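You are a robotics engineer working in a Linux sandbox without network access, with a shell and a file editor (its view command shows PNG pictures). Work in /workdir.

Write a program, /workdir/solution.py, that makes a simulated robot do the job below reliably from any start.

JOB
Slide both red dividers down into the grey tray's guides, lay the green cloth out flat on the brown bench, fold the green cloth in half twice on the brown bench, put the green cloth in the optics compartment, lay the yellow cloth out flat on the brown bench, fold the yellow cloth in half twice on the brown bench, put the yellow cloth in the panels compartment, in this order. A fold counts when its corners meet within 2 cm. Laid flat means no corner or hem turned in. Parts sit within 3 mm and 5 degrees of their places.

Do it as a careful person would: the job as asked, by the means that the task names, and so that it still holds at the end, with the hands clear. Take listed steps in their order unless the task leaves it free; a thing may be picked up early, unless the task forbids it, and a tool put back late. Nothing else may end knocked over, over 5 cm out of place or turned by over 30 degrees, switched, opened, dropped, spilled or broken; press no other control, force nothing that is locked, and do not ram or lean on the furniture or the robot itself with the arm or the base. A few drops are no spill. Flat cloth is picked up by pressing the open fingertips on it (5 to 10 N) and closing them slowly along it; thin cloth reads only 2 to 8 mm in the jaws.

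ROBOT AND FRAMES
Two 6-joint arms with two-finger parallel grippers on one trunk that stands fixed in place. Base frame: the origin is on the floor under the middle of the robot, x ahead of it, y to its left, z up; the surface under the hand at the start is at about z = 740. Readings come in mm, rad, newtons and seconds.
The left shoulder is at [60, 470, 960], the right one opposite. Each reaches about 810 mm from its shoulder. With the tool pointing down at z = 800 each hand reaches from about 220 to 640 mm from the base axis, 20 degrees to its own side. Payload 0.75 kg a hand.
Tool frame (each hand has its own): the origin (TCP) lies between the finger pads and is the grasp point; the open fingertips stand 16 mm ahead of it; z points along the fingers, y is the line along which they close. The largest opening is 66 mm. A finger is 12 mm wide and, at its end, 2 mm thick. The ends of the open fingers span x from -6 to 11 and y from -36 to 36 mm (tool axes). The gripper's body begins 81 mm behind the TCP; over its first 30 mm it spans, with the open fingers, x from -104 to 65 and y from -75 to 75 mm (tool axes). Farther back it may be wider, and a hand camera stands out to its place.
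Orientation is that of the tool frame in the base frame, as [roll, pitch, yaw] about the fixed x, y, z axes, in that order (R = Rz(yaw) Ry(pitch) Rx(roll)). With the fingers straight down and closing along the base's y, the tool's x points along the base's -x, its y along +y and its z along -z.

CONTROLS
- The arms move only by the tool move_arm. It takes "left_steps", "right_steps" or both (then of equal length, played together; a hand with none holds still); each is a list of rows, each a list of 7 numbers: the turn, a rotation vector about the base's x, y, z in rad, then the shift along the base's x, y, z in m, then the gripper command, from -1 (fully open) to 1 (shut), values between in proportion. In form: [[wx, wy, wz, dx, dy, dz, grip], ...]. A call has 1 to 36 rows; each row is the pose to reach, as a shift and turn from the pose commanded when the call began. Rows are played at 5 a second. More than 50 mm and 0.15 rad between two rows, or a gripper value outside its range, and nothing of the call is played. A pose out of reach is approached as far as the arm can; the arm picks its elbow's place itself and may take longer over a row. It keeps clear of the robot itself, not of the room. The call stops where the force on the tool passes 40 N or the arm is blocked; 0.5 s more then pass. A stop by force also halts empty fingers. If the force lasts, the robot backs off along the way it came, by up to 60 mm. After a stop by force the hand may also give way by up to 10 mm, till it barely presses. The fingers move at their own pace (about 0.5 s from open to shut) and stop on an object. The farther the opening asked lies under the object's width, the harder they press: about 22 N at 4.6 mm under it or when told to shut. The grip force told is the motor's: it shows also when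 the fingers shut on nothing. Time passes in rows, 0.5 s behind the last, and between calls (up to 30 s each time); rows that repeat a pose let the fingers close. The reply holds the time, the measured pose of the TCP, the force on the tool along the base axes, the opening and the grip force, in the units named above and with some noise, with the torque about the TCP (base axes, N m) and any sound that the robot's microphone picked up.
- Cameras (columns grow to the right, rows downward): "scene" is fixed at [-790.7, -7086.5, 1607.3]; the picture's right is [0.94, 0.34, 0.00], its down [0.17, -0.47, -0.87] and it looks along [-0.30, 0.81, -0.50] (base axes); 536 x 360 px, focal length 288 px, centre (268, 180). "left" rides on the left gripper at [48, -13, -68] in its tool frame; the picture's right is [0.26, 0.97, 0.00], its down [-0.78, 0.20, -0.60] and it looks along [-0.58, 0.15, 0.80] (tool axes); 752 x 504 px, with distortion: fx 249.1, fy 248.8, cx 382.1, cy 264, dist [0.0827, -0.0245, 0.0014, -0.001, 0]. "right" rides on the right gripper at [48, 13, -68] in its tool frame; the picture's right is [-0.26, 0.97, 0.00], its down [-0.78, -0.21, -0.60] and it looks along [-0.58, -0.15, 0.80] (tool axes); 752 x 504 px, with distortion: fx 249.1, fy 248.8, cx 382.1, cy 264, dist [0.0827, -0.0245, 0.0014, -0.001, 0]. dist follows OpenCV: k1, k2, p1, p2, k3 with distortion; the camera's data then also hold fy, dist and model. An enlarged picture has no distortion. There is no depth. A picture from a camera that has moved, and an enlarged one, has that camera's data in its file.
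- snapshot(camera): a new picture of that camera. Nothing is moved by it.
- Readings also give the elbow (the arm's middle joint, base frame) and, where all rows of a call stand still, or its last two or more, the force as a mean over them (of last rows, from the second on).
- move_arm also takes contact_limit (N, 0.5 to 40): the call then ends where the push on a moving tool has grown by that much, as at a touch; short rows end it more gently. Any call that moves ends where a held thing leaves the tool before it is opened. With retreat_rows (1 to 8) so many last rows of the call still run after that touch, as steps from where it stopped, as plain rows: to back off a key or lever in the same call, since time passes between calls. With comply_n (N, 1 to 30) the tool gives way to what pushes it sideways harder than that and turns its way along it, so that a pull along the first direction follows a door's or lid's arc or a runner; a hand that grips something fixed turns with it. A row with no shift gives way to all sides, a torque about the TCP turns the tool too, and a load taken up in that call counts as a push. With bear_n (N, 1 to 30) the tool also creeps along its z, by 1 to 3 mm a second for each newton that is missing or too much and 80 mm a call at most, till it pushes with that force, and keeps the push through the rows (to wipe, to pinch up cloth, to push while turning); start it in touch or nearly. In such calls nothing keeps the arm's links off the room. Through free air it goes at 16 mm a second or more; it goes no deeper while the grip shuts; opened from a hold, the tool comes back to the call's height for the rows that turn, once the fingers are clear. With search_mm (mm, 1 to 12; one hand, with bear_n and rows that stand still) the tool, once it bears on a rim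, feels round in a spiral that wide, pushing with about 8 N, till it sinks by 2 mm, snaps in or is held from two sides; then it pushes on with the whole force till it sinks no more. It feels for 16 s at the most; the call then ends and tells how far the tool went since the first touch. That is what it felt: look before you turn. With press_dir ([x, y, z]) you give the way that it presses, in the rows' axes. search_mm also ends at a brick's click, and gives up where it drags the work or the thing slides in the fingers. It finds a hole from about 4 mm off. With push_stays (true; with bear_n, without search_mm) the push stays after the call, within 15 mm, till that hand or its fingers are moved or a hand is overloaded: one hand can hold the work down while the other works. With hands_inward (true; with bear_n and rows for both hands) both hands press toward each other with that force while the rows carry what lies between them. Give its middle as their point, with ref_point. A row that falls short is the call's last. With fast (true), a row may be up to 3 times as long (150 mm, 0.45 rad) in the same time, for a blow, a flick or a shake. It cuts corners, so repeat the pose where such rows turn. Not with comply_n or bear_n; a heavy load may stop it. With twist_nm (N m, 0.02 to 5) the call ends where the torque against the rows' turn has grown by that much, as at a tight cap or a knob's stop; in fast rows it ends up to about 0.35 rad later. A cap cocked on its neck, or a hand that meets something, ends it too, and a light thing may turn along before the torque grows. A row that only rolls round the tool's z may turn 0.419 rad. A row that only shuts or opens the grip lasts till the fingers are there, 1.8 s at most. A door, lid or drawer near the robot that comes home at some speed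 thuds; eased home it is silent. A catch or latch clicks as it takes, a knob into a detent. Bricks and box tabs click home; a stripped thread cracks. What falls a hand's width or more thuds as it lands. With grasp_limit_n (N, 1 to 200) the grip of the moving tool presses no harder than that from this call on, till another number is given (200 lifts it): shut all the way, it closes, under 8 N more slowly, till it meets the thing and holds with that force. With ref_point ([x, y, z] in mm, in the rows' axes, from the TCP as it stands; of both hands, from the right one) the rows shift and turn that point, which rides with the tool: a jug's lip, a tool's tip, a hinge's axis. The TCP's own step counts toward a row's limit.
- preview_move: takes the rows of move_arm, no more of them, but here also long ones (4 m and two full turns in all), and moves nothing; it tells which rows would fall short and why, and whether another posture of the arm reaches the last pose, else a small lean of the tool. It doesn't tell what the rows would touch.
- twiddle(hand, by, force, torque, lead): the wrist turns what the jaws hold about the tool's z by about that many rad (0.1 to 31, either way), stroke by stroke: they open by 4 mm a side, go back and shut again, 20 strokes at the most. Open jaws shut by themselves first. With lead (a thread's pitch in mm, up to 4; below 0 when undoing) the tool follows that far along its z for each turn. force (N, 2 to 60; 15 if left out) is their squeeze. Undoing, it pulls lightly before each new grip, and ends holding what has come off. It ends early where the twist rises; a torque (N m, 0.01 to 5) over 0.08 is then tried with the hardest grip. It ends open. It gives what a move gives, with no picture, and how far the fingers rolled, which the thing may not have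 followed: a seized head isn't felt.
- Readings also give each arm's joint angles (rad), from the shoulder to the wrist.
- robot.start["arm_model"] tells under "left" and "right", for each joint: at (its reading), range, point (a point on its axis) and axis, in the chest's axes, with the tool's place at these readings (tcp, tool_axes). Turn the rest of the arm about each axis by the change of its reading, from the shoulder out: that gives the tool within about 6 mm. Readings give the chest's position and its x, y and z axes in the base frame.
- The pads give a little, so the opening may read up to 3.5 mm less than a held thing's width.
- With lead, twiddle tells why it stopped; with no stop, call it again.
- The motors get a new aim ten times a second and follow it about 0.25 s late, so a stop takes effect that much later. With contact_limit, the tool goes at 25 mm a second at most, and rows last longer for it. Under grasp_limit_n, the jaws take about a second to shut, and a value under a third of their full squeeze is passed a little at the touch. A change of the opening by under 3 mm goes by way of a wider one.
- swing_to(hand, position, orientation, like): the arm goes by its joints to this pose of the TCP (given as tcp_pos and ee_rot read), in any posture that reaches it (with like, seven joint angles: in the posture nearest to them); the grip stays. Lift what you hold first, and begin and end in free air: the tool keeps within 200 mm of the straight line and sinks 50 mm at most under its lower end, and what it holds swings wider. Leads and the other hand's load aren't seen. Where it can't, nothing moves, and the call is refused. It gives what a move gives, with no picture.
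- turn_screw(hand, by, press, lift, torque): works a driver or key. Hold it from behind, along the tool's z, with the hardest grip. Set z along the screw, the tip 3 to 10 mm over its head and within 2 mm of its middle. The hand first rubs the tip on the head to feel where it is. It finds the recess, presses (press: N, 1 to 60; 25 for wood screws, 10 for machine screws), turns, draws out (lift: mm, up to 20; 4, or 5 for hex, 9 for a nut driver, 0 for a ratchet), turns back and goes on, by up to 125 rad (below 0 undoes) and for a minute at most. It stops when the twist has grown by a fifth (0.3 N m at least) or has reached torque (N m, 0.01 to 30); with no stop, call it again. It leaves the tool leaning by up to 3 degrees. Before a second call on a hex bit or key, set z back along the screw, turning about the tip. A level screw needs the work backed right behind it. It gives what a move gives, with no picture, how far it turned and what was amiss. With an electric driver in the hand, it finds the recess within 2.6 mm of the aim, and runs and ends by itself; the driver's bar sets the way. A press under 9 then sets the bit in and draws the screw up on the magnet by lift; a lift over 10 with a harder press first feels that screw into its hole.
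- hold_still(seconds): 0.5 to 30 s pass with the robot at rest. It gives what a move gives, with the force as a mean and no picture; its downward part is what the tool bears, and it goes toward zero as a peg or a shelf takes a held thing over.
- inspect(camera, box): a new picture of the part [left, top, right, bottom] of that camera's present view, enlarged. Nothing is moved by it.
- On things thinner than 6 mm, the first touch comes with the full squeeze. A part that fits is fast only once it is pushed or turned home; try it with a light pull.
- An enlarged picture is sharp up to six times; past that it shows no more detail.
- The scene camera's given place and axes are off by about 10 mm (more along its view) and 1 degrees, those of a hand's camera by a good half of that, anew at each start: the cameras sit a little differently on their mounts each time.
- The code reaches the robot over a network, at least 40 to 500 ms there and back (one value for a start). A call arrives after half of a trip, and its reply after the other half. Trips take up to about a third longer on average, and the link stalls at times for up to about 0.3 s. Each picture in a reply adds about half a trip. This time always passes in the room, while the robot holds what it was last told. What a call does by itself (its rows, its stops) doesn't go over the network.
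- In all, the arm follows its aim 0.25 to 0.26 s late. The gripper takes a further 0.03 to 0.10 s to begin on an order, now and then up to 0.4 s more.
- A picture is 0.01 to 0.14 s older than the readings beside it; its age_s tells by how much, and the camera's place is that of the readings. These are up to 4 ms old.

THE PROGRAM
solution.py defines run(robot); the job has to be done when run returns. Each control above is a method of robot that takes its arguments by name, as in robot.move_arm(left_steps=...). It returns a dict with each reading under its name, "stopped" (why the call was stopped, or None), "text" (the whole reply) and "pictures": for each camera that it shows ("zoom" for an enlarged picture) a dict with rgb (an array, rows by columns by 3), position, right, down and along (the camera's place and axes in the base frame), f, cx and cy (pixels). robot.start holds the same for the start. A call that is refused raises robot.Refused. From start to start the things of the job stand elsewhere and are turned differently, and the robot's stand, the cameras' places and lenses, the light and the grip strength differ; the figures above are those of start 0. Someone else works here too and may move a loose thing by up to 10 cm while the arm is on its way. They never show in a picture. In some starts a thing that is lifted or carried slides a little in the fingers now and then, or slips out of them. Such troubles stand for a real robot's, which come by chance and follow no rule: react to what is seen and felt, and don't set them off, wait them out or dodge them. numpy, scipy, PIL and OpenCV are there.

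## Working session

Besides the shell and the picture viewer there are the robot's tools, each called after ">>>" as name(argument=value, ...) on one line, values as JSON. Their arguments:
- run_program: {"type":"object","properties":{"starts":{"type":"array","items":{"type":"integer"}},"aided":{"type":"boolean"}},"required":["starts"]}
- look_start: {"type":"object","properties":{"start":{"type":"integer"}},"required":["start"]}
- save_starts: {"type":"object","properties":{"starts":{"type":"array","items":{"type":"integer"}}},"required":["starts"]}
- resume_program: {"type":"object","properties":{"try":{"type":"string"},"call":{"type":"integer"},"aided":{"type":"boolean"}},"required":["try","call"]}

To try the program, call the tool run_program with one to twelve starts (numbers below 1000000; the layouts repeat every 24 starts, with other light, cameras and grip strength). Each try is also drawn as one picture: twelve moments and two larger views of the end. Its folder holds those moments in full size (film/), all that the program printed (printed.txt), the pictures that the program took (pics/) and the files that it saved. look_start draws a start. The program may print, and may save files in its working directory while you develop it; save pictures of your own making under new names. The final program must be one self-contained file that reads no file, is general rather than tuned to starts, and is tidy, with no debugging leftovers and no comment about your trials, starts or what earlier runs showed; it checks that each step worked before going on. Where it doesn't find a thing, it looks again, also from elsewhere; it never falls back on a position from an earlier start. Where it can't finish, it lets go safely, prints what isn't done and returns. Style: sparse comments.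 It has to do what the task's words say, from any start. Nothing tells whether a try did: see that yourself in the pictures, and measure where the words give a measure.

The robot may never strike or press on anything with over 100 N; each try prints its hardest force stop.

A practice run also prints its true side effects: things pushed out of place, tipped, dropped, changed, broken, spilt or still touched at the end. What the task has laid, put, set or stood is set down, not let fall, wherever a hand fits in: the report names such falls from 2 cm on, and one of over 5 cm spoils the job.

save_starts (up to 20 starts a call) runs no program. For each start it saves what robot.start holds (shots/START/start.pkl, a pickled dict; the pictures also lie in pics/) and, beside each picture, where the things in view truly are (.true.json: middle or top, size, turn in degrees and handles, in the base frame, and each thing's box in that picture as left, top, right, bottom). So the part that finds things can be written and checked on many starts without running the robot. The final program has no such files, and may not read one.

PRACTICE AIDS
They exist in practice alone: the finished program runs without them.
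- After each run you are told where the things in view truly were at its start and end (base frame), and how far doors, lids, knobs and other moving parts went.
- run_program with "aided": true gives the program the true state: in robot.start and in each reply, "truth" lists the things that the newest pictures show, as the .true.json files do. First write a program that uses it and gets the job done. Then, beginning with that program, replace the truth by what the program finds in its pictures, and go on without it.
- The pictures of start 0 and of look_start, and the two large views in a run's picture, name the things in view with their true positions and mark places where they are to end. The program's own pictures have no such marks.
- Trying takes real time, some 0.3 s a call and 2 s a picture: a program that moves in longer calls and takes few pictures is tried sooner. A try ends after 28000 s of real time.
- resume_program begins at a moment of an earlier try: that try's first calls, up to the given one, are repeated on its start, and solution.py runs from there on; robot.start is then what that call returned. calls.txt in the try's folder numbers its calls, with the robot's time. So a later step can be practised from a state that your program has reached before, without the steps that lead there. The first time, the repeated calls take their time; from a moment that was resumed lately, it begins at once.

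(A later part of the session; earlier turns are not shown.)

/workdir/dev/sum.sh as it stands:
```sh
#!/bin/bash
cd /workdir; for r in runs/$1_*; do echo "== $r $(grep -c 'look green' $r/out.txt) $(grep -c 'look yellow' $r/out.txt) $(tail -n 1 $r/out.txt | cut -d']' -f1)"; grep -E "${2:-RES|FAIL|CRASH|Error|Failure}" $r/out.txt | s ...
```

```bash
cd /workdir; cat dev/sheets.py; for s in 1 3 12 9 0; do echo == $s; grep -E "look green|pair|   truth" runs/056_start$s/out.txt | grep -A1 -E "look green|pair" | grep -E "look green|pair" | sed -e 's/np.float64(\([^)]*\))/\1/g' -e 's/ r[0-9]*\]/]/' -e 's/, /,/g' -e 's/look green //' -e 's/\] \[\[.*//' -e 's/\.0,/,/g' | cut -c1-110 | paste - - | head -14; done
```

```text
import sys,glob,cv2,numpy as np,re
# sheets.py cols size run[:from:to] ...
cols,size=int(sys.argv[1]),int(sys.argv[2]); tiles=[]
for a in sys.argv[3:]:
    r,*k=a.split(':'); fs=sorted(glob.glob(f'/workdir/runs/{r}/d_*sheet.jpg'))[slice(*[int(x) if x else None for x in k]) if k else slice(None)]
    log=open(f'/workdir/runs/{r}/out.txt').read().splitlines()
    for f in fs:
        n=int(re.search(r'd_(\d+)',f).group(1)); im=cv2.resize(cv2.imread(f),(size,size),interpolation=cv2.INTER_AREA)
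        i=next((i for i,l in enumerate(log) if f' c{n} ' in l and 'look' in l),None); tag=''
        if i is not None:
            m=re.search(r'area (\S+)',log[i]); tag=m.group(1)[1:4] if m else ''
            for l in log[i+1:]:
                if '] look' in l: break
                if '] pair' in l: tag+=' '+'/'.join(x for x in re.findall(r'\], ([\d]+)[.\d]*,',l))
                if '] hang' in l: tag+=' D'
                if 'FAIL' in l: tag+=' X'
        for c,w in (((0,0,0),3),((255,255,255),1)): cv2.putText(im,f'{n} {tag}',(2,12),0,0.42,c,w,cv2.LINE_AA)
        tiles.append(im)
    while len(tiles)%cols: tiles.append(np.zeros((size,size,3),np.uint8))
cv2.imwrite('/tmp/a.png',np.vstack([np.hstack(tiles[i:i+cols]) for i in range(0,len(tiles),cols)]))
== 1
[146s c81] area 0.250 sure 1.00 sides [117. 150. 133. 135.] gaps [11.6 23.5 14.5 24.8	[185s c96] area 0.309 sure 1.00 sides [ 90. 200. 119. 235.] gaps [20.4 14.4 19.6 25. 
[185s c96] pair 0.39 [([355,40.0],44,1.0),([418,219.0],38,0.4)]	[236s c125] area 0.535 sure 1.00 sides [ 856. 1246.  246.  304.] gaps [ 45.1 897.3   3.2   7.4
[236s c125] pair 1.36 [([430,-2.0],44,1.0),([301,174.0],38,0.32)]	[281s c149] area 0.519 sure 1.00 sides [ 89. 365. 234. 183.] gaps [ 4.3 31.2  9.7  9.6
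[281s c149] pair 0.87 [([433,-2.0],44,1.0),([324,144.0],44,0.38)]	[322s c169] area 0.731 sure 1.00 sides [223. 233. 181. 269.] gaps [ 8.2  6.1 11.4  6.3
[322s c169] pair 2.35 [([435,-179.0],32,1.0),([497,46.0],32,1.0)]	[356s c191] area 0.997 sure 1.00 sides [252. 263. 264. 264.] gaps [5.6 9.6 2.9 0.8
[356s c191] pair 1.64 [([538,-84.0],32,1.0),([515,142.0],32,1.0)]	[400s c219] area 0.900 sure 1.00 sides [229. 266. 233. 263.] gaps [7.9 0.5 3.1 3.9
[400s c219] pair 2.28 [([300,116.0],32,1.0),([292,-122.0],32,1.0)]	[431s c238] area 0.823 sure 1.00 sides [223. 255. 233. 242.] gaps [16.3  0.4  1.7  5.8
[431s c238] pair 1.82 [([293,125.0],32,1.0),([309,-115.0],32,1.0)]	[461s c257] area 0.874 sure 1.00 sides [229. 263. 223. 265.] gaps [18.3  2.   4.4  5. 
[461s c257] pair 1.81 [([291,114.0],32,1.0),([300,-120.0],32,1.0)]	[492s c277] area 0.885 sure 1.00 sides [232. 265. 229. 263.] gaps [18.9  1.7 17.5  4.4
[492s c277] pair 0.91 [([501,-129.0],32,1.0),([487,105.0],32,1.0)]	[527s c299] area 0.967 sure 1.00 sides [257. 253. 254. 270.] gaps [ 6.8 21.7  3.2  9. 
[527s c299] pair 0.58 [([490,155.0],32,1.0),([289,125.0],32,1.0)]	[566s c322] area 0.980 sure 1.00 sides [265. 256. 249. 266.] gaps [10.6  3.2 14.1  2.6
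[566s c322] pair 1.5 [([521,-158.0],32,1.0),([526,67.0],32,1.0)]	
== 3
[131s c80] area 0.281 sure 1.00 sides [126. 175. 115. 169.] gaps [ 2.6 30.1  4.3 32.1	[168s c94] area 0.377 sure 1.00 sides [ 78. 253. 133. 327.] gaps [27.6  1.1 12.1 37.2
[168s c94] pair 1.12 [([388,64.0],44,0.06),([432,299.0],38,0.5)]	[208s c118] area 0.449 sure 1.00 sides [233. 365. 238.   1.] gaps [6.4 2.3 5.2 6. 
[208s c118] pair 0.02 [([401,-27.0],44,0.8),([338,-145.0],38,0.1)]	[241s c136] area 0.349 sure 1.00 sides [123. 211. 145. 180.] gaps [ 7.7 24.   8.4  2.2
[241s c136] pair 0.07 [([394,-84.0],44,0.5),([305,-46.0],44,0.49)]	[277s c153] area 0.225 sure 1.00 sides [ 83. 201. 108. 164.] gaps [13.8 12.2 16.7 10. 
[319s c171] area 0.247 sure 1.00 sides [134.  80. 168. 235.] gaps [ 2.1 44.4  2.5 17.3	[319s c171] pair 0.3 [([452,5.0],44,1.0),([403,142.0],44,0.37)]
[360s c194] area 0.223 sure 1.00 sides [ 91. 167. 117. 198.] gaps [10.8  4.  19.5 20.2	[360s c194] pair 0.26 [([285,95.0],44,0.4),([353,-63.0],38,0.8)]
[408s c220] area 0.346 sure 1.00 sides [155.  90. 162. 279.] gaps [13.2  0.8  3.2 25.5	[408s c220] pair 1.4 [([490,-25.0],44,1.0),([413,173.0],38,0.48)]
[456s c243] area 0.495 sure 1.00 sides [140. 265. 219. 139.] gaps [3.3 0.6 3.9 5.2	[456s c243] pair 1.5 [([282,103.0],38,0.38),([282,-140.0],38,0.8)]
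[495s c265] area 0.476 sure 1.00 sides [130. 267. 215. 137.] gaps [1.1 2.6 4.  1.1	[495s c265] pair 1.28 [([313,-144.0],38,0.64),([453,-8.0],44,1.0)]
[534s c286] area 0.788 sure 1.00 sides [185. 249. 246. 255.] gaps [12.6  8.3  8.6  6.4	[534s c286] pair 1.07 [([314,-90.0],32,1.0),([518,-43.0],32,1.0)]
[554s c293] area 0.789 sure 1.00 sides [184. 249. 245. 256.] gaps [11.8  7.9  7.8  6.6	[554s c293] pair 1.38 [([519,-34.0],32,1.0),([452,169.0],32,1.0)]
== 12
[176s c96] area 0.317 sure 1.00 sides [119. 196. 135. 174.] gaps [ 8.9  4.9 39.6 20.9	[215s c110] area 0.398 sure 1.00 sides [ 66. 199. 194. 351.] gaps [10.1 11.6 10.6 68.9
[215s c110] pair 0.29 [([404,51.0],44,1.0),([425,327.0],38,0.48)]	[256s c136] area 0.425 sure 1.00 sides [239. 386. 247.   9.] gaps [ 5.   1.2 10.9 11.2
[256s c136] pair 1.52 [([288,-180.0],38,0.8),([394,-1.0],44,1.0)]	[292s c157] area 0.951 sure 1.00 sides [252. 254. 253. 257.] gaps [1.6 0.5 2.2 1.9
[292s c157] pair 2.09 [([293,-109.0],32,1.0),([519,-110.0],32,1.0)]	[332s c180] area 0.922 sure 1.00 sides [240. 237. 261. 265.] gaps [ 1.6  4.5 13.1  5.2
[332s c180] pair 0.43 [([516,140.0],38,0.5),([294,125.0],38,0.52)]	[374s c201] area 0.976 sure 1.00 sides [266. 254. 249. 262.] gaps [5.2 2.4 4.2 4.9
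[374s c201] pair 1.94 [([515,-138.0],32,1.0),([524,95.0],32,1.0)]	[404s c221] area 0.979 sure 1.00 sides [262. 261. 250. 260.] gaps [1.9 4.5 9.9 4.1
[404s c221] pair 2.1 [([516,-137.0],32,1.0),([536,83.0],32,1.0)]	[447s c251] area 1.023 sure 1.00 sides [265. 264. 262. 264.] gaps [ 4.7 12.6  0.3  6.8
[447s c251] pair 1.06 [([286,113.0],32,1.0),([294,-110.0],32,1.0)]	[488s c280] area 0.995 sure 1.00 sides [251. 261. 263. 268.] gaps [ 3.9 13.6  6.1  7.2
[488s c280] pair 1.08 [([539,-62.0],32,1.0),([518,159.0],32,1.0)]	[522s c303] area 0.948 sure 1.00 sides [249. 250. 255. 265.] gaps [13.   2.   6.8  8. 
[522s c303] pair 1.1 [([529,-117.0],32,1.0),([517,101.0],32,1.0)]	[565s c334] area 0.984 sure 1.00 sides [249. 264. 261. 263.] gaps [ 2.1 11.4 10.3  8.3
[565s c334] pair 0.68 [([521,-77.0],32,1.0),([512,137.0],32,1.0)]	[598s c356] area 0.992 sure 1.00 sides [261. 258. 252. 269.] gaps [16.1  1.6  2.8  6. 
[598s c356] pair 2.65 [([281,108.0],32,1.0),([268,-121.0],32,1.0)]	
== 9
[179s c81] area 0.283 sure 1.00 sides [121. 169. 137. 145.] gaps [11.7 10.3 18.6 17.3	[207s c93] area 0.259 sure 0.73 sides [169.  86. 141. 177.] gaps [36.9 16.3 17.7 12.4
[255s c109] area 0.294 sure 1.00 sides [160. 137. 150. 127.] gaps [ 7.8 23.8  2.7  9.4	[255s c109] pair 0.06 [([349,77.0],44,0.42),([467,66.0],44,0.24)]
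[324s c138] area 0.284 sure 1.00 sides [146. 139. 152. 119.] gaps [ 2.  17.7 15.8  7. 	[324s c138] pair 0.11 [([471,45.0],44,0.42),([355,62.0],44,0.41)]
[384s c164] area 0.299 sure 0.95 sides [131. 214.  94. 243.] gaps [50.7  9.   8.1 13.1	[429s c180] area 0.269 sure 1.00 sides [123. 250. 130. 154.] gaps [41.5 20.3  2.  10.7
[429s c180] pair 0.29 [([408,237.0],38,0.22),([314,36.0],38,1.0)]	[471s c202] area 0.408 sure 0.88 sides [  5. 339. 257. 206.] gaps [23.6 26.3 14.   2.3
[513s c218] area 0.396 sure 1.00 sides [ 96. 278. 137. 237.] gaps [ 6.7  0.6  4.  22.8	[513s c218] pair 1.11 [([368,259.0],44,0.06),([369,44.0],44,1.0)]
[561s c240] area 0.492 sure 0.88 sides [ 86. 241. 212. 199.] gaps [4.7 4.7 0.7 5.4	[603s c256] area 0.433 sure 1.00 sides [145. 288. 223. 180.] gaps [22.8 25.3 48.   2.3
[603s c256] pair 0.33 [([325,76.0],44,1.0),([448,306.0],38,0.48)]	[655s c280] area 0.406 sure 1.00 sides [256. 397. 267.  47.] gaps [ 4.2 25.4 20.4 13.9
[655s c280] pair 0.22 [([397,-5.0],44,0.5),([307,175.0],38,0.38)]	[702s c301] area 0.929 sure 0.86 sides [264. 247. 252. 262.] gaps [ 4.5  4.8 46.4  0.8
[702s c301] pair 0.51 [([477,-194.0],38,0.5),([536,32.0],38,0.63)]	
== 0
[104s c68] area 0.280 sure 1.00 sides [127. 161. 116. 166.] gaps [14.4 22.7  7.5 20.8	[140s c83] area 0.353 sure 1.00 sides [138. 211. 165. 205.] gaps [25.3  5.1  2.  32. 
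[140s c83] pair 0.44 [([463,-25.0],44,1.0),([396,199.0],38,0.48)]	[181s c107] area 0.388 sure 1.00 sides [ 67. 241. 246. 205.] gaps [ 0.7  0.4 23.7  7.4
[181s c107] pair 0.68 [([429,-22.0],44,1.0),([313,-162.0],38,0.8)]	[215s c126] area 0.477 sure 0.81 sides [179. 235. 130. 223.] gaps [12.2  5.9  3.6 20.5
[250s c140] area 0.512 sure 1.00 sides [218. 307. 153. 205.] gaps [19.7 35.3 18.7 50.6	[250s c140] pair 0.34 [([417,235.0],38,0.48),([362,19.0],44,0.05)]
[290s c162] area 0.552 sure 0.93 sides [222. 242. 155. 173.] gaps [19.4  0.8  3.6 16.6	[325s c176] area 0.352 sure 1.00 sides [ 81. 207. 143. 242.] gaps [ 5.1 15.1  9.4 32.5
[325s c176] pair 0.23 [([412,36.0],44,1.0),([426,213.0],44,0.15)]	[357s c194] area 0.540 sure 1.00 sides [167. 236. 184. 229.] gaps [18.5  4.4  2.9 12.6
[357s c194] pair 0.36 [([422,63.0],44,0.5),([314,-94.0],38,0.73)]	[397s c220] area 0.277 sure 0.94 sides [128. 227.  95. 309.] gaps [65.5  6.9  2.3 31.8
[438s c234] area 0.319 sure 1.00 sides [ 85. 233. 160. 176.] gaps [ 9.3 10.4 24.2  5.2	[472s c248] area 0.388 sure 1.00 sides [132. 175. 138. 248.] gaps [ 1.1  1.6  6.9 11.3
[472s c248] pair 1.04 [([474,-15.0],44,0.27),([421,183.0],38,0.48)]	[507s c271] area 0.469 sure 0.83 sides [125. 301. 173. 185.] gaps [ 2.4 21.9  6.2  1.4
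```

```bash
cd /workdir; ls; wc -l src/* dev/*.py | tail -60; ls runs | tail -20
```

```text
dev
pics
runs
shots
solution.py
src
start0
   118 src/p7_sheet.py
   241 src/p8_hands.py
   305 src/p9_cloth.py
    15 dev/build.py
   121 dev/dbg.py
    32 dev/ex0.py
    20 dev/grips.py
    28 dev/grips2.py
    87 dev/lib0.py
    12 dev/mont.py
   122 dev/old_p8.py
   245 dev/old_p9.py
    27 dev/rec.py
    20 dev/sheets.py
     5 dev/sol.py
    53 dev/t1.py
    14 dev/t10.py
    29 dev/t11.py
     7 dev/t12.py
    19 dev/t13.py
    19 dev/t14.py
    22 dev/t15.py
    17 dev/t16.py
    35 dev/t2.py
    45 dev/t3.py
    61 dev/t4.py
    23 dev/t5.py
    31 dev/t6.py
    11 dev/t7.py
     5 dev/t8.py
    18 dev/t9.py
    51 dev/vis0.py
    20 dev/x1.py
    16 dev/x10.py
    16 dev/x11.py
    17 dev/x12.py
     7 dev/x13.py
    22 dev/x14.py
     9 dev/x15.py
     5 dev/x16.py
    29 dev/x17.py
    24 dev/x18.py
    15 dev/x19.py
    19 dev/x2.py
    14 dev/x20.py
    27 dev/x21.py
    19 dev/x22.py
    27 dev/x23.py
    24 dev/x24.py
    15 dev/x25.py
    17 dev/x26.py
    32 dev/x27.py
     5 dev/x3.py
    88 dev/x4.py
    32 dev/x5.py
    40 dev/x6.py
    48 dev/x7.py
    44 dev/x8.py
    64 dev/x9.py
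  3904 total
042_start4
043_start4
044_start4
045_start4
046_start4
047_start4
048_start4
049_start4
050_start4
051_start4
052_start4
053_start4
054_start4
055_start4
056_start0
056_start1
056_start12
056_start2
056_start3
056_start9
```

```bash
cd /workdir; cat src/p0* src/p1* src/p2*
```

```text
"""Sets two dividers into a tray, then spreads, folds and stows two cloths.

Lengths are in mm and angles in rad. The arms' readings are corrected by a model that is
fitted, at each start, to the edges of the bench, the tray and the fingers in the pictures.
"""
from contextlib import suppress
from itertools import permutations

import cv2
import numpy as np
from scipy.ndimage import gaussian_filter1d, map_coordinates
from scipy.spatial.transform import Rotation

BENCH_Z = 740.0
TRAY_HALF = np.array([201.0, 94.0, 17.0])
TRAY_FLOOR = BENCH_Z + 4
SLOT_OFFSET = 20.7
COMPARTMENT_OFFSET = 112.0
DIVIDER_HALF = np.array([89.5, 6.0, 22.0])
MAX_OPENING = 66.0
UP = np.array([0.0, 0.0, 1.0])
TOOL_DOWN = np.diag([-1.0, 1.0, -1.0])


class Failure(Exception):
    """A step that could not be completed."""


def vec(*values):
    return np.array(values, float)


def norm(v):
    return np.linalg.norm(v, axis=-1)


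def unit(v):
    return v / np.maximum(norm(v), 1e-12)[..., None]


def wrap(angle, period=2 * np.pi):
    return (angle + period / 2) % period - period / 2


def heading(v):
    return np.arctan2(v[..., 1], v[..., 0])


def direction(angle):
    return np.stack([np.cos(angle), np.sin(angle)], -1)


def across(v):
    return np.stack([-v[..., 1], v[..., 0]], -1)


def raised(xy, height=0.0):
    """The point at this height above the bench."""
    xy = np.asarray(xy, float)[..., :2]
    return np.concatenate([xy, np.full(xy.shape[:-1] + (1,), BENCH_Z + height)], -1)


def rot(w):
    return Rotation.from_rotvec(w).as_matrix()


def rot_z(angle):
    return rot(UP * angle)


def rotvec(R):
    return Rotation.from_matrix(R).as_rotvec()


def apply(R, v):
    return (R @ v[..., None])[..., 0]


def orthonormal(R):
    u, _, v = np.linalg.svd(R)
    return u @ v


def tool_rotation(yaw, lean=(0.0, 0.0)):
    """Fingers down and the camera facing yaw, then the fingertips swung by the vector lean."""
    return rot(vec(lean[1], -lean[0], 0)) @ rot_z(yaw) @ TOOL_DOWN


def yaw_and_lean(R):
    lean = unit(R[:2, 2]) * np.arccos(np.clip(-R[2, 2], -1, 1))
    return heading(-(rot(vec(-lean[1], lean[0], 0)) @ R)[:, 0]), lean


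CORNER_SIGNS = np.array([[x, y, z] for x in (-1, 1) for y in (-1, 1) for z in (-1, 1)], float)


class Box:
    def __init__(self, centre, R, half):
        self.centre, self.R, self.half = np.array(centre, float), R, np.array(half, float)

    def corners(self):
        return self.centre + (CORNER_SIGNS * self.half) @ self.R.T

    def local(self, points):
        return (points - self.centre) @ self.R

    def moved(self, shift, turn=(0.0, 0.0, 0.0)):
        return Box(self.centre + shift, rot(np.array(turn, float)) @ self.R, self.half)

    def clearance(self, xy):
        """Distance in the plan from the box's footprint, negative inside."""
        axes = unit(self.R[:2, 0])
        axes = np.stack([axes, across(axes)], 1)
        half = np.abs((self.corners() - self.centre)[:, :2] @ axes).max(0)
        d = np.abs((np.asarray(xy)[..., :2] - self.centre[:2]) @ axes) - half
        return norm(np.maximum(d, 0)) + np.minimum(d.max(-1), 0)

    def outline(self, eye):
        """Corner index pairs of the silhouette, ordered so that their planes face outward."""
        seen, corners, pairs = self.local(eye), self.corners(), []
        for i, signs in enumerate(CORNER_SIGNS):
            for axis in range(3):
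                faces = np.delete(signs * seen > self.half, axis)
                if signs[axis] < 0 and faces[0] != faces[1]:
                    j = i + (4 >> axis)
                    inward = np.cross(corners[i] - eye, corners[j] - eye) @ (self.centre - eye) > 0
                    pairs.append((j, i) if inward else (i, j))
        return np.array(pairs, int).reshape(-1, 2)


def robust_fit(residuals, x, spread, scale, prior=0.0, weight=1.0, steps=3):
    """Gauss-Newton with a Cauchy loss of width scale and a Gaussian prior of this spread."""
    x, spread = np.array(x, float), np.array(spread, float)
    for _ in range(steps):
        r = residuals(x)
        J = np.stack([(residuals(x + d) - r) / 1e-4 for d in np.diag(spread * 1e-4)], 1)
        w = weight / (scale ** 2 + r ** 2)
        H = J.T @ (J * w[:, None]) + np.eye(len(x))
        x -= spread * np.linalg.solve(H, J.T @ (w * r) + (x - prior) / spread)
    return x
JOINTS = [0, 1, 3, 4, 5, 6]
TIP = vec(3, 0, 16)
# Joint offsets, sag of four joints, shift and tilt of the shoulder, shift and turn of the camera.
ERROR_SPREAD = np.r_[0.03, 0.03, 0.03, 0.07, 0.05, 0.09, [0.006] * 4, 15, 10, 10, 0.015, 0.015,
                     1.0, 1.0, 1.5, [0.007] * 3]

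# How far a joint trails its command by friction, sinks under the arm's weight, and gives to 1 N mm.
DEAD_BAND = vec(4.3, 10, 7, 1, 2, 4) / 1000
SAG = vec(0, 7, 5.5, 0, 3, 0) / 1000
GIVE = 4e-6

# Spheres round a hand, from its fingertips: centre and radius.
HAND_SPHERES = np.array([[0, 0, -15, 25], [0, 25, -60, 33], [0, -25, -60, 33], [0, 50, -108, 30], [0, -50, -108, 30],
                         [-75, 0, -112, 35], [42, 0, -92, 28], [0, 0, -115, 50], [0, 0, -170, 45], [0, 0, -216, 45]], float)
# The robot keeps its hands ahead of its stand, up to this height.
STAND_FRONT, STAND_TOP = 168.0, 900.0


class Arm:
    """One arm's kinematics. Poses are those of the point between the fingertips' ends."""

    def __init__(self, name, start):
        model, chest = start["arm_model"][name], np.array(start["chest position"])
        self.name = name
        self.side = 1 if name == "left" else -1
        self.at = np.array(model["at"])[JOINTS]
        self.limits = np.array(model["range"])[JOINTS]
        self.axes = unit(np.array(model["axis"])[JOINTS])
        self.points = np.array(model["point"])[JOINTS] + chest
        self.tcp = np.array(model["tcp"]) + chest
        self.shoulder = self.points[1]
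        upper = self.points[2] - self.shoulder
        self.links = norm(np.diff([self.shoulder, self.points[2], self.points[4], self.tcp], axis=0))
        self.crank = np.arctan2(norm(upper[:2]), upper[2]) - self.at[1]
        self.errors = np.zeros(len(ERROR_SPREAD))
        self.read(start)
        self.lead, self.aimed = np.zeros(6), self.fine_q
        camera = start["pictures"][name]
        self.told_mount = (self.read_R.T @ (camera["position"] - self.read_p), self.read_R.T @ camera_axes(camera))
        self.mount = self.told_mount
        self.opening, self.push = MAX_OPENING, 0.0

    def read(self, reply):
        self.q = np.array(reply[self.name + "_joint angles"])[JOINTS]
        self.read_p = np.array(reply[self.name + "_tcp_pos"], float)
        self.read_R = Rotation.from_euler("xyz", reply[self.name + "_ee_rot"]).as_matrix()
        self.fine_q = self.joints(self.read_p, self.read_R)[0]
        self.width = reply[self.name + "_width"]
        self.force = np.array(reply[self.name + "_wrist_force"], float)

    def follow(self, picture):
        """Brings the pose up to date from the camera's place in a new picture."""
        self.read_R = camera_axes(picture) @ self.told_mount[1].T
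        self.read_p = picture["position"] - self.read_R @ self.told_mount[0]
        self.fine_q = self.joints(self.read_p, self.read_R)[0]

    def posture(self, q):
        """Joint axes, points on them, and the weight's torque about each."""
        R, t, axes, points = np.eye(3), np.zeros(3), [], []
        for axis, point, turn in zip(self.axes, self.points, rot(self.axes * (q - self.at)[:, None])):
            axes.append(R @ axis)
            points.append(R @ point + t)
            t, R = t + R @ (point - turn @ point), R @ turn
        axes, points = np.array(axes), np.array(points)
        masses = (points[[1, 2, 4]] + [points[2], points[4], R @ self.tcp + t]) / 2
        levers = np.array([(masses[first:] - points[j]).sum(0) for j, first in enumerate([0, 0, 1, 1, 2, 2])])
        return axes, points, (np.cross(levers, -UP) * axes).sum(1) / [300, 300, 300, 100, 100, 100]

    def true_camera(self, posture, p, R, errors):
        """The camera's true pose from its told one; takes stacks of poses as well."""
        axes, points, torque = posture
        offsets = errors[:6] + torque * np.r_[0, errors[6:10], 0]
        p, R = p + R @ errors[15:18], R @ rot(errors[18:21])
        for j in range(5, -1, -1):
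            turn = rot(axes[..., j, :] * offsets[..., j, None])
            p, R = points[..., j, :] + apply(turn, p - points[..., j, :]), turn @ R
        tilt = rot(np.r_[errors[13:15], 0])
        return self.shoulder + apply(tilt, p - self.shoulder) + errors[10:13], tilt @ R

    def true_pose(self, q, p, R):
        p, R = self.true_camera(self.posture(q), p + R @ self.told_mount[0], R @ self.told_mount[1], self.errors)
        R = R @ self.mount[1].T
        return p + R @ (TIP - self.mount[0]), R

    @property
    def pose(self):
        return self.true_pose(self.q, self.read_p, self.read_R)

    @property
    def tip(self):
        return self.pose[0]

    def joints(self, tcp, R):
        """Joint angles for a pose as read, and the reach left over."""
        upper, fore, hand = self.links
        w = tcp - hand * R[:, 2] - self.shoulder
        spare = upper + fore - norm(w)
        d = np.clip(norm(w), 50, upper + fore - 1e-3)
        line, swing = np.arctan2(norm(w[:2]), w[2]), heading(w)
        lift = line - np.arccos((upper ** 2 + d ** 2 - fore ** 2) / (2 * upper * d)) - self.crank
        slope = line + np.arccos((fore ** 2 + d ** 2 - upper ** 2) / (2 * fore * d))
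        along = np.r_[np.sin(slope) * direction(swing), np.cos(slope)]
        level = np.r_[across(direction(swing)), 0]
        hinge = unit(np.cross(along, R[:, 2]))
        roll = np.arctan2(np.cross(level, hinge) @ along, level @ hinge)
        spin = np.arctan2(np.cross(hinge, R[:, 1]) @ R[:, 2], hinge @ R[:, 1])
        pitch = np.arccos(np.clip(along @ R[:, 2], -1, 1))
        return vec(swing, lift, slope - lift, roll, pitch, spin) * [-self.side, 1, 1, -self.side, 1, -self.side], spare

    def reading_for(self, tip, R, rounds=2):
        """The pose to read when the fingertips truly are at this one."""
        read_p, read_R = tip - R @ TIP, R
        for _ in range(rounds):
            true_p, true_R = self.true_pose(self.joints(read_p, read_R)[0], read_p, read_R)
            turn = R @ true_R.T
            read_p, read_R = tip + turn @ (read_p - true_p), turn @ read_R
        return read_p, read_R

    def commands(self, rows):
        """The present command, then those under which the soft joints follow these poses and push down."""
        self.lead = np.clip(self.lead + self.aimed - self.fine_q, -DEAD_BAND, DEAD_BAND)
        self.aimed, aims = self.fine_q, []
        for p, R, _, push in [(self.read_p, self.read_R, self.opening, self.push)] + rows:
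            q = self.joints(p, R)[0]
            self.lead = np.clip(self.lead + 6 * (q - self.aimed), -DEAD_BAND, DEAD_BAND)
            self.aimed = q
            axes, points, torque = self.posture(q)
            levers = np.cross(axes, p + R @ TIP - points)[:, 2]
            turns = axes * (self.lead - SAG * torque - GIVE * push * levers)[:, None]
            aims.append((p + np.cross(turns, p - points).sum(0), rot(turns.sum(0)) @ R))
        return aims

    def arrived(self, origin, stopped):
        """A joint that has moved far trails by its dead band, wherever it came to rest."""
        slid = np.clip(np.abs(self.fine_q - origin) / (5 * DEAD_BAND), 0, 1)
        self.aimed = self.aimed + slid * (self.fine_q - self.aimed)
        if stopped:
            self.lead, self.aimed, self.push = np.zeros(6), self.fine_q, 0.0

    def ease(self, tip, R, exact=False):
        """How well a pose can be taken: below 0 it can't, from 1 on with room to spare."""
        q, spare = self.joints(*(self.reading_for(tip, R, 1) if exact else (tip - R @ TIP, R)))
        room = np.minimum(q - self.limits[:, 0], self.limits[:, 1] - q).min()
        return min((spare - (6 if exact else 14)) / 20, (room - 0.15) / 0.3, (q[4] - 0.25) / 0.3,
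                   (1.5 - abs(q[3])) / 0.5, stand_gap(tip, R) / 20)

    def within_reach(self, p, R):
        q, spare = self.joints(p, R)
        return spare > -2 and (q > self.limits[:, 0]).all() and (q < self.limits[:, 1]).all()

    def bearing(self, point):
        return heading(point[:2] - self.shoulder[:2])

    def reaching(self, tip, yaw, max_lean=0.65, wanted=0.6, lean=(0.0, 0.0), outward=None):
        """The orientation nearest to the one asked in which the point is reached, or None."""
        outward = direction(self.bearing(tip)) if outward is None else outward
        best, found = 0.0, None
        for extra in sorted(np.arange(-0.3, max_lean + 0.01, 0.05), key=abs):
            total = np.array(lean) + extra * outward
            if norm(total) <= max_lean + 0.01:
                R = tool_rotation(yaw, total)
                ease = self.ease(tip, R)
                if ease >= wanted:
                    return R
                if ease > best:
                    best, found = ease, R
        return found

    def between(self, start, end, share):
        """Poses on the way, turning so that the wrist doesn't pass its limit."""
        states = []
        for p, R in (start, end):
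            yaw, lean = yaw_and_lean(R)
            bearing = self.bearing(p - R[:, 2] * self.links[2])
            states.append(np.r_[p, bearing + wrap(yaw - bearing), lean])
        return [(s[:3], tool_rotation(s[3], s[4:])) for s in states[0] + np.outer(share, states[1] - states[0])]


def camera_axes(picture):
    return orthonormal(np.stack([picture["right"], picture["down"], picture["along"]], 1))


def grip_value(opening):
    return float(np.clip(1 - 2 * opening / MAX_OPENING, -1, 1))


def hands_gap(pose, other):
    a, b = (p + HAND_SPHERES[:, :3] @ R.T for p, R in (pose[:2], other[:2]))
    return (norm(a[:, None] - b) - HAND_SPHERES[:, 3, None] - HAND_SPHERES[:, 3]).min()


def stand_gap(tip, R):
    centres, radii = tip + HAND_SPHERES[:-1, :3] @ R.T, HAND_SPHERES[:-1, 3]
    return (np.maximum(centres[:, 0] - STAND_FRONT, centres[:, 2] - STAND_TOP) - radii).min()


class Motion:
    """Moves the hands, in true coordinates."""

    def __init__(self, robot):
        self.robot = robot
        self.left, self.right = self.arms = [Arm(name, robot.start) for name in ("left", "right")]
        self.stopped = None

    def other(self, arm):
        return self.left if arm is self.right else self.right

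    def note(self, reply):
        self.stopped = reply["stopped"]
        for arm in self.arms:
            arm.read(reply)
        trace_reply(self, reply)  #dbg

    def play(self, tracks, **options):
        """Plays, for each arm, rows of (position, orientation, opening, push) in its readings' terms.

        Cloth that shifts in the fingers can end a call as if it had left them; the rows then go on.
        """
        for _ in range(5):
            if self.send(tracks, **options) or "left the tool" not in self.stopped:
                break
< truncated 57 characters >ead_p) + abs(row[2] - arm.width) for row in track]
                                     for arm, track in tracks.items()], 0))
            tracks = {arm: track[done:] for arm, track in tracks.items()}
        return not self.stopped

    def send(self, tracks, **options):
        origins = {arm: arm.fine_q for arm in tracks}
        aims = {arm: arm.commands(track) for arm, track in tracks.items()}
        for first in range(0, max(map(len, tracks.values())), 36):
            steps = {}
            for arm, track in tracks.items():
                (p0, R0), *poses = aims[arm][first:first + 37]
                openings = [row[2] for row in track[first:first + 36]]
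                steps[arm.name + "_steps"] = [[*map(float, np.r_[rotvec(R @ R0.T), (p - p0) / 1000]), grip_value(w)]
                                              for (p, R), w in zip(poses, openings)]
                arm.opening, arm.push = track[first:first + 36][-1][2:]
            trace_call(steps, options)  #dbg
            reply = self.robot.move_arm(**steps, **options)
            self.note(reply)
            if "out of reach" in reply["text"] and any(norm(arm.read_p - track[:first + 36][-1][0]) > 20
                                                       for arm, track in tracks.items()):
                self.stopped = self.stopped or "fell short"
            if self.stopped:
                break
        for arm in tracks:
            arm.arrived(origins[arm], self.stopped)
        return not self.stopped

    def move(self, paths, step=35.0, turn=0.125, rest=0, push=0.0, **options):
        """Takes each arm along its waypoints (tip, R) or (tip, R, opening), all in time; rests with a push."""
        legs = max(map(len, paths.values()))
        last = {arm: (*arm.pose, arm.opening) for arm in paths}
        tracks = {arm: [] for arm in paths}
        least_gap = min(8, hands_gap(self.left.pose, self.right.pose) - 2)
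        for leg in range(legs):
            goals = {arm: (*path[min(leg, len(path) - 1)], last[arm][2])[:3] for arm, path in paths.items()}
            count = 1
            while True:
                rows, need, ways = {}, 0.0, {arm: [arm.pose] * count for arm in self.arms}
                share = np.arange(1, count + 1) / count
                for arm, goal in goals.items():
                    ways[arm] = arm.between(last[arm][:2], goal[:2], share)
                    poses = [arm.reading_for(*pose) for pose in ways[arm]]
                    rows[arm] = [(*pose, last[arm][2] + s * (goal[2] - last[arm][2]), 0.0) for pose, s in zip(poses, share)]
                    chain = (tracks[arm][-1:] or [(arm.read_p, arm.read_R)]) + poses
                    for a, b in zip(chain, chain[1:]):
                        need = max(need, norm(b[0] - a[0]) / step, norm(rotvec(b[1] @ a[1].T)) / turn)
                if need <= 1.03:
                    break
                if count > 150:
                    raise Failure(f"no smooth way for the {' and '.join(arm.name for arm in paths)} arm")
                count = max(count + 1, min(int(count * need), 4 * count + 8))
            if min(map(hands_gap, *ways.values())) < least_gap:
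                raise Failure("the hands would meet")
            for arm in paths:
                if not all(arm.within_reach(*row[:2]) for row in rows[arm][min(2, count - 1):]):
                    raise Failure(f"the way is out of the {arm.name} arm's reach")
                tracks[arm] += rows[arm]
            last = goals
        return self.play({arm: track + [(*track[-1][:3], push)] * rest for arm, track in tracks.items()}, **options)

    def settle(self, goals, within=1.5, tries=3):
        """Corrects what the soft joints leave of the way to these poses; height counts less."""
        for _ in range(tries):
            off = {arm: [goal] for arm, goal in goals.items() if norm((goal[0] - arm.tip) * [1, 1, 0.5]) > within}
            if not off or not self.move(off, rest=1):
                break

    def set_opening(self, openings, rows=1, **options):
        return self.play({arm: [(arm.read_p, arm.read_R, w, arm.push) for w in np.linspace(arm.opening, goal, rows + 1)[1:]]
                          for arm, goal in openings.items()}, **options)

    def wait(self, seconds):
        self.note(self.robot.hold_still(seconds=seconds))
# Silhouette edges of the finger on the tool's +y side, with the jaws shut.
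FINGER_EDGES = np.array([[[17.2, 22.2, -30], [8.1, 1.9, 16]],
                         [[8.1, 0, 16], [-1.8, 0, 16]],
                         [[-1.8, 0, 16], [-22.2, 5.7, -40]]])
FINGER_PARTS = [np.array([[8.1, 0, 16], [8.1, 2, 16], [-1.8, 0, 16], [17.2, 22.2, -30], [17, 5, -30],
                          [-22.2, 5.7, -40], [-20, 25, -40]]),
                np.array([[15, 5, -22], [16, 20, -24], [21, 6, -33], [21, 28, -33], [26, 7, -44], [26, 36, -44],
                          [26, 7, -56], [26, 38, -56], [-22.2, 5.7, -40], [-34, 8, -70], [-30, 40, -70]], float)]


def sample(image, pixels):
    x = np.clip(np.rint(pixels[..., 0]), 0, image.shape[1] - 1).astype(int)
    y = np.clip(np.rint(pixels[..., 1]), 0, image.shape[0] - 1).astype(int)
    return image[y, x]


def disc(radius):
    return cv2.getStructuringElement(cv2.MORPH_ELLIPSE, (2 * int(radius) + 1,) * 2)


def grown(mask, radius):
    return cv2.dilate(mask.astype(np.uint8), disc(radius)) > 0


def shrunk(mask, radius):
    return cv2.erode(mask.astype(np.uint8), disc(radius)) > 0


def opened(mask, radius):
    return grown(shrunk(mask, radius), radius)


def blobs(mask, least=1):
    """The connected parts of a mask, the largest first."""
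    count, labels, stats, _ = cv2.connectedComponentsWithStats(mask.astype(np.uint8))
    order = sorted(range(1, count), key=lambda i: -stats[i, cv2.CC_STAT_AREA])
    return [labels == i for i in order[:12] if stats[i, cv2.CC_STAT_AREA] >= least]


def contours(mask, mode=cv2.RETR_LIST):
    return [c[:, 0].astype(float) for c in cv2.findContours(mask.astype(np.uint8), mode, cv2.CHAIN_APPROX_NONE)[0]]


def edge_points(mask, strength, stride):
    """Sub-pixel points on the straighter parts of a mask's outline, and their outward normals."""
    points, normals = [np.zeros((0, 2))], [np.zeros((0, 2))]
    for contour in contours(mask):
        if len(contour) >= 30:
            tangent = np.roll(contour, -4, 0) - np.roll(contour, 4, 0)
            keep = (norm(tangent) > 6.5) & (contour > 5).all(1) & (contour < np.array(mask.shape[::-1]) - 6).all(1)
            points.append(contour[keep][::stride])
            normals.append(across(unit(tangent))[keep][::stride])
    points, normals = np.vstack(points), np.vstack(normals)
    offsets = np.arange(-4, 4.1, 0.5)
    probes = points[:, None] + normals[:, None] * offsets[:, None]
    drop = np.maximum(-np.diff(map_coordinates(strength, [probes[..., 1], probes[..., 0]], order=1)), 0)
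    drop = np.maximum(drop - 0.4 * drop.max(1, keepdims=True), 0) + 1e-9
    return points + normals * (drop @ (offsets[:-1] + 0.25) / drop.sum(1))[:, None], normals


def finger_segments(width):
    near = FINGER_EDGES + [0, width / 2, 0]
    return np.concatenate([near, (near * [1, -1, 1])[:, ::-1]])


class Edges:
    """Edge points as rays in the camera's frame, each with the normal of its edge."""

    def __init__(self, rays, normals):
        self.rays, self.normals = rays, normals

    def misses(self, segments, p, R):
        a, b = (segments[:, 0] - p) @ R, (segments[:, 1] - p) @ R
        planes = unit(np.cross(a, b))
        beside = (self.rays @ np.cross(planes, a).T > 0) & (self.rays @ np.cross(b, planes).T > 0)
        return np.where(beside & (self.normals @ planes.T > 0.85), np.abs(self.rays @ planes.T), np.inf)

    def match(self, segments, p, R, tolerance):
        """The rays that lie near one of the projected segments, and which one each does."""
        misses = self.misses(segments, p, R)
        near = misses.min(1) < tolerance
        return self.rays[near], misses.argmin(1)[near]

    def without(self, segments, p, R, tolerance):
        far = self.misses(segments, p, R).min(1) >= tolerance
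        return Edges(self.rays[far], self.normals[far])


def edge_misses(rays, which, segments, p, R):
    return (rays * (unit(np.cross(segments[:, 0] - p, segments[:, 1] - p)) @ R)[which]).sum(1)


def evened(which, most=10):
    """Weights that keep a long edge from counting for more than a few points."""
    return np.minimum(1, most / np.bincount(which, minlength=1)[which])


def fit_box(box, sights, spread, tolerances, hollow=False):
    """Fits a box to (edges, p, R) sights; spread is that of its shifts and turns in its own axes.

    With hollow, the edges are those of the background, and face into the box.
    """
    def placed(x):
        return box.moved(box.R @ x[:3], box.R @ x[3:])

    x, matches = np.zeros(6), []
    for tolerance in tolerances:
        now, matches = placed(x), []
        for edges, p, R in sights:
            outline = now.outline(p)[:, ::-1 if hollow else 1]
            matches.append((*edges.match(now.corners()[outline], p, R, tolerance), outline, p, R))

        def residuals(y):
            corners = placed(y).corners()
            return np.concatenate([edge_misses(rays, which, corners[outline], p, R)
                                   for rays, which, outline, p, R in matches])

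        x = robust_fit(residuals, x, spread, tolerance / 4, steps=2,
                       weight=np.concatenate([evened(match[1], 6) for match in matches]))
    return placed(x), np.concatenate([np.bincount(match[1], minlength=6) for match in matches])


class View:
    """A hand camera's picture with its true pose."""

    def __init__(self, picture, arm):
        self.arm, self.rgb, self.width = arm, picture["rgb"], arm.width
        self.K = np.array([[picture["f"], 0, picture["cx"]], [0, picture.get("fy", picture["f"]), picture["cy"]],
                           [0, 0, 1.0]])
        self.dist = np.array(picture.get("dist", np.zeros(5)), float)
        self.told = np.array(picture["position"], float), camera_axes(picture)
        self.posture = arm.posture(arm.q)
        self.known_masks = None
        self.place()

    def place(self):
        self.p, self.R = self.arm.true_camera(self.posture, *self.told, self.arm.errors)

    def colours(self):
        """The smoothed picture, its log red/green and green/blue ratios, and its brightness."""
        image = cv2.GaussianBlur(self.rgb.astype(np.float32), (0, 0), 0.9) + 4
        return image, np.log(image[..., 0] / image[..., 1]), np.log(image[..., 1] / image[..., 2]), image.max(2)

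    def rays(self, pixels):
        if not len(pixels):
            return np.zeros((0, 3))
        flat = cv2.undistortPointsIter(np.array(pixels, float).reshape(-1, 1, 2), self.K, self.dist, None, None,
                                       (3, 30, 1e-6))[:, 0]
        return unit(np.c_[flat, np.ones(len(flat))])

    def pixels(self, local):
        depth = np.maximum(local[..., 2], 1e-3)
        x, y = local[..., 0] / depth, local[..., 1] / depth
        r = np.minimum(x * x + y * y, 3.6)
        k1, k2, p1, p2, k3 = self.dist
        bent = np.stack([x * k + 2 * p1 * x * y + p2 * (r + 2 * x * x), y * k + p1 * (r + 2 * y * y) + 2 * p2 * x * y], -1)
        return bent * np.diag(self.K)[:2] + self.K[:2, 2]

    def project(self, points):
        return self.pixels((points - self.p) @ self.R)

    def shows(self, pixels, margin=2):
        return ((pixels >= margin) & (pixels <= np.array(self.rgb.shape[1::-1]) - 1 - margin)).all(-1)

    def on_plane(self, pixels, height=0.0):
        rays = self.rays(pixels) @ self.R.T
        return self.p + rays * ((BENCH_Z + height - self.p[2]) / np.minimum(rays[:, 2], -1e-3))[:, None]

    def fingers(self, margin=3):
        mask = np.zeros(self.rgb.shape[:2], np.uint8)
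        p, R = self.arm.mount
        for side in (1, -1):
            for part in FINGER_PARTS:
                local = ((part + [0, self.width / 2, 0]) * [1, side, 1] - p) @ R
                local[:, 2] = np.maximum(local[:, 2], 3)
                hull = cv2.convexHull((local[:, :2] / local[:, 2:]).astype(np.float32))[:, 0]
                rim = np.linspace(hull, np.roll(hull, -1, 0), 12, axis=1).reshape(-1, 2)
                cv2.fillPoly(mask, [np.rint(self.pixels(np.c_[rim, np.ones(len(rim))])).astype(np.int32)], 1)
        return grown(mask, margin)

    def masks(self):
        """Where the picture shows each of the things, told by colour."""
        if self.known_masks:
            return self.known_masks
        _, u, v, value = self.colours()
        free = ~self.fingers(1)
        wood = (u > 0.07) & (u < 0.5) & (v > 0.09) & (v - 1.6 * u < 0.22) & (value > 45) & free
        masks = {"wood": wood,
                 "red": (u > 0.36) & (v < np.minimum(0.6 * u, u - 0.25)) & (value > 35),
                 "green": (u < -0.12) & (v > 0.08) & (value > 25),
                 "yellow": (v - 1.6 * u > 0.27) & (u > -0.08) & (v > 0.35) & (value > 50)}
        masks = {name: opened(mask, 1) for name, mask in masks.items()}
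        masks["grey"] = (np.abs(u) < 0.2) & (u < 0.1) & (v < 0.15) & free
        self.known_masks = masks
        return masks

    def edges(self, points, normals):
        rays = self.rays(points)
        planes = unit(np.cross(rays, self.rays(points + across(normals)) - rays))
        return Edges(rays, planes * np.sign(((self.rays(points + normals) - rays) * planes).sum(1))[:, None])

    def wood_edges(self):
        image, masks = self.colours()[0], self.masks()
        points, normals = edge_points(masks["wood"], image[..., 0] - image[..., 2], 4)
        outside = points + 4 * normals
        keep = sample(masks["grey"], outside) & ~sample(self.fingers(5), outside)
        return self.edges(points[keep], normals[keep])


class Plan:
    """A grid over the bench, seen from above."""

    def __init__(self, centre, reach, cell):
        self.cell = cell
        self.origin = np.array(centre[:2], float) - reach
        x, y = (np.arange(int(n)) * cell for n in np.broadcast_to(reach, 2) * 2 / cell + 1)
        self.xy = self.origin + np.stack(np.meshgrid(x, y), -1)

    def lookup(self, view, height=0.0):
        """A function that lays a picture's mask onto the grid at this height."""
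        pixels = view.project(raised(self.xy, height))
        inside = view.shows(pixels)
        return lambda mask: sample(mask, pixels) & inside

    def world(self, cells):
        return self.origin + np.asarray(cells) * self.cell

    def cells(self, xy):
        return (np.asarray(xy)[..., :2] - self.origin) / self.cell


def rectangle(xy):
    """Centre, heading of the long side and half sizes of the tightest rectangle."""
    centre, size, angle = cv2.minAreaRect(xy.astype(np.float32))
    yaw = np.radians(angle) + (np.pi / 2 if size[1] > size[0] else 0)
    return np.array(centre, float), wrap(yaw, np.pi), np.sort(size)[::-1] / 2
```

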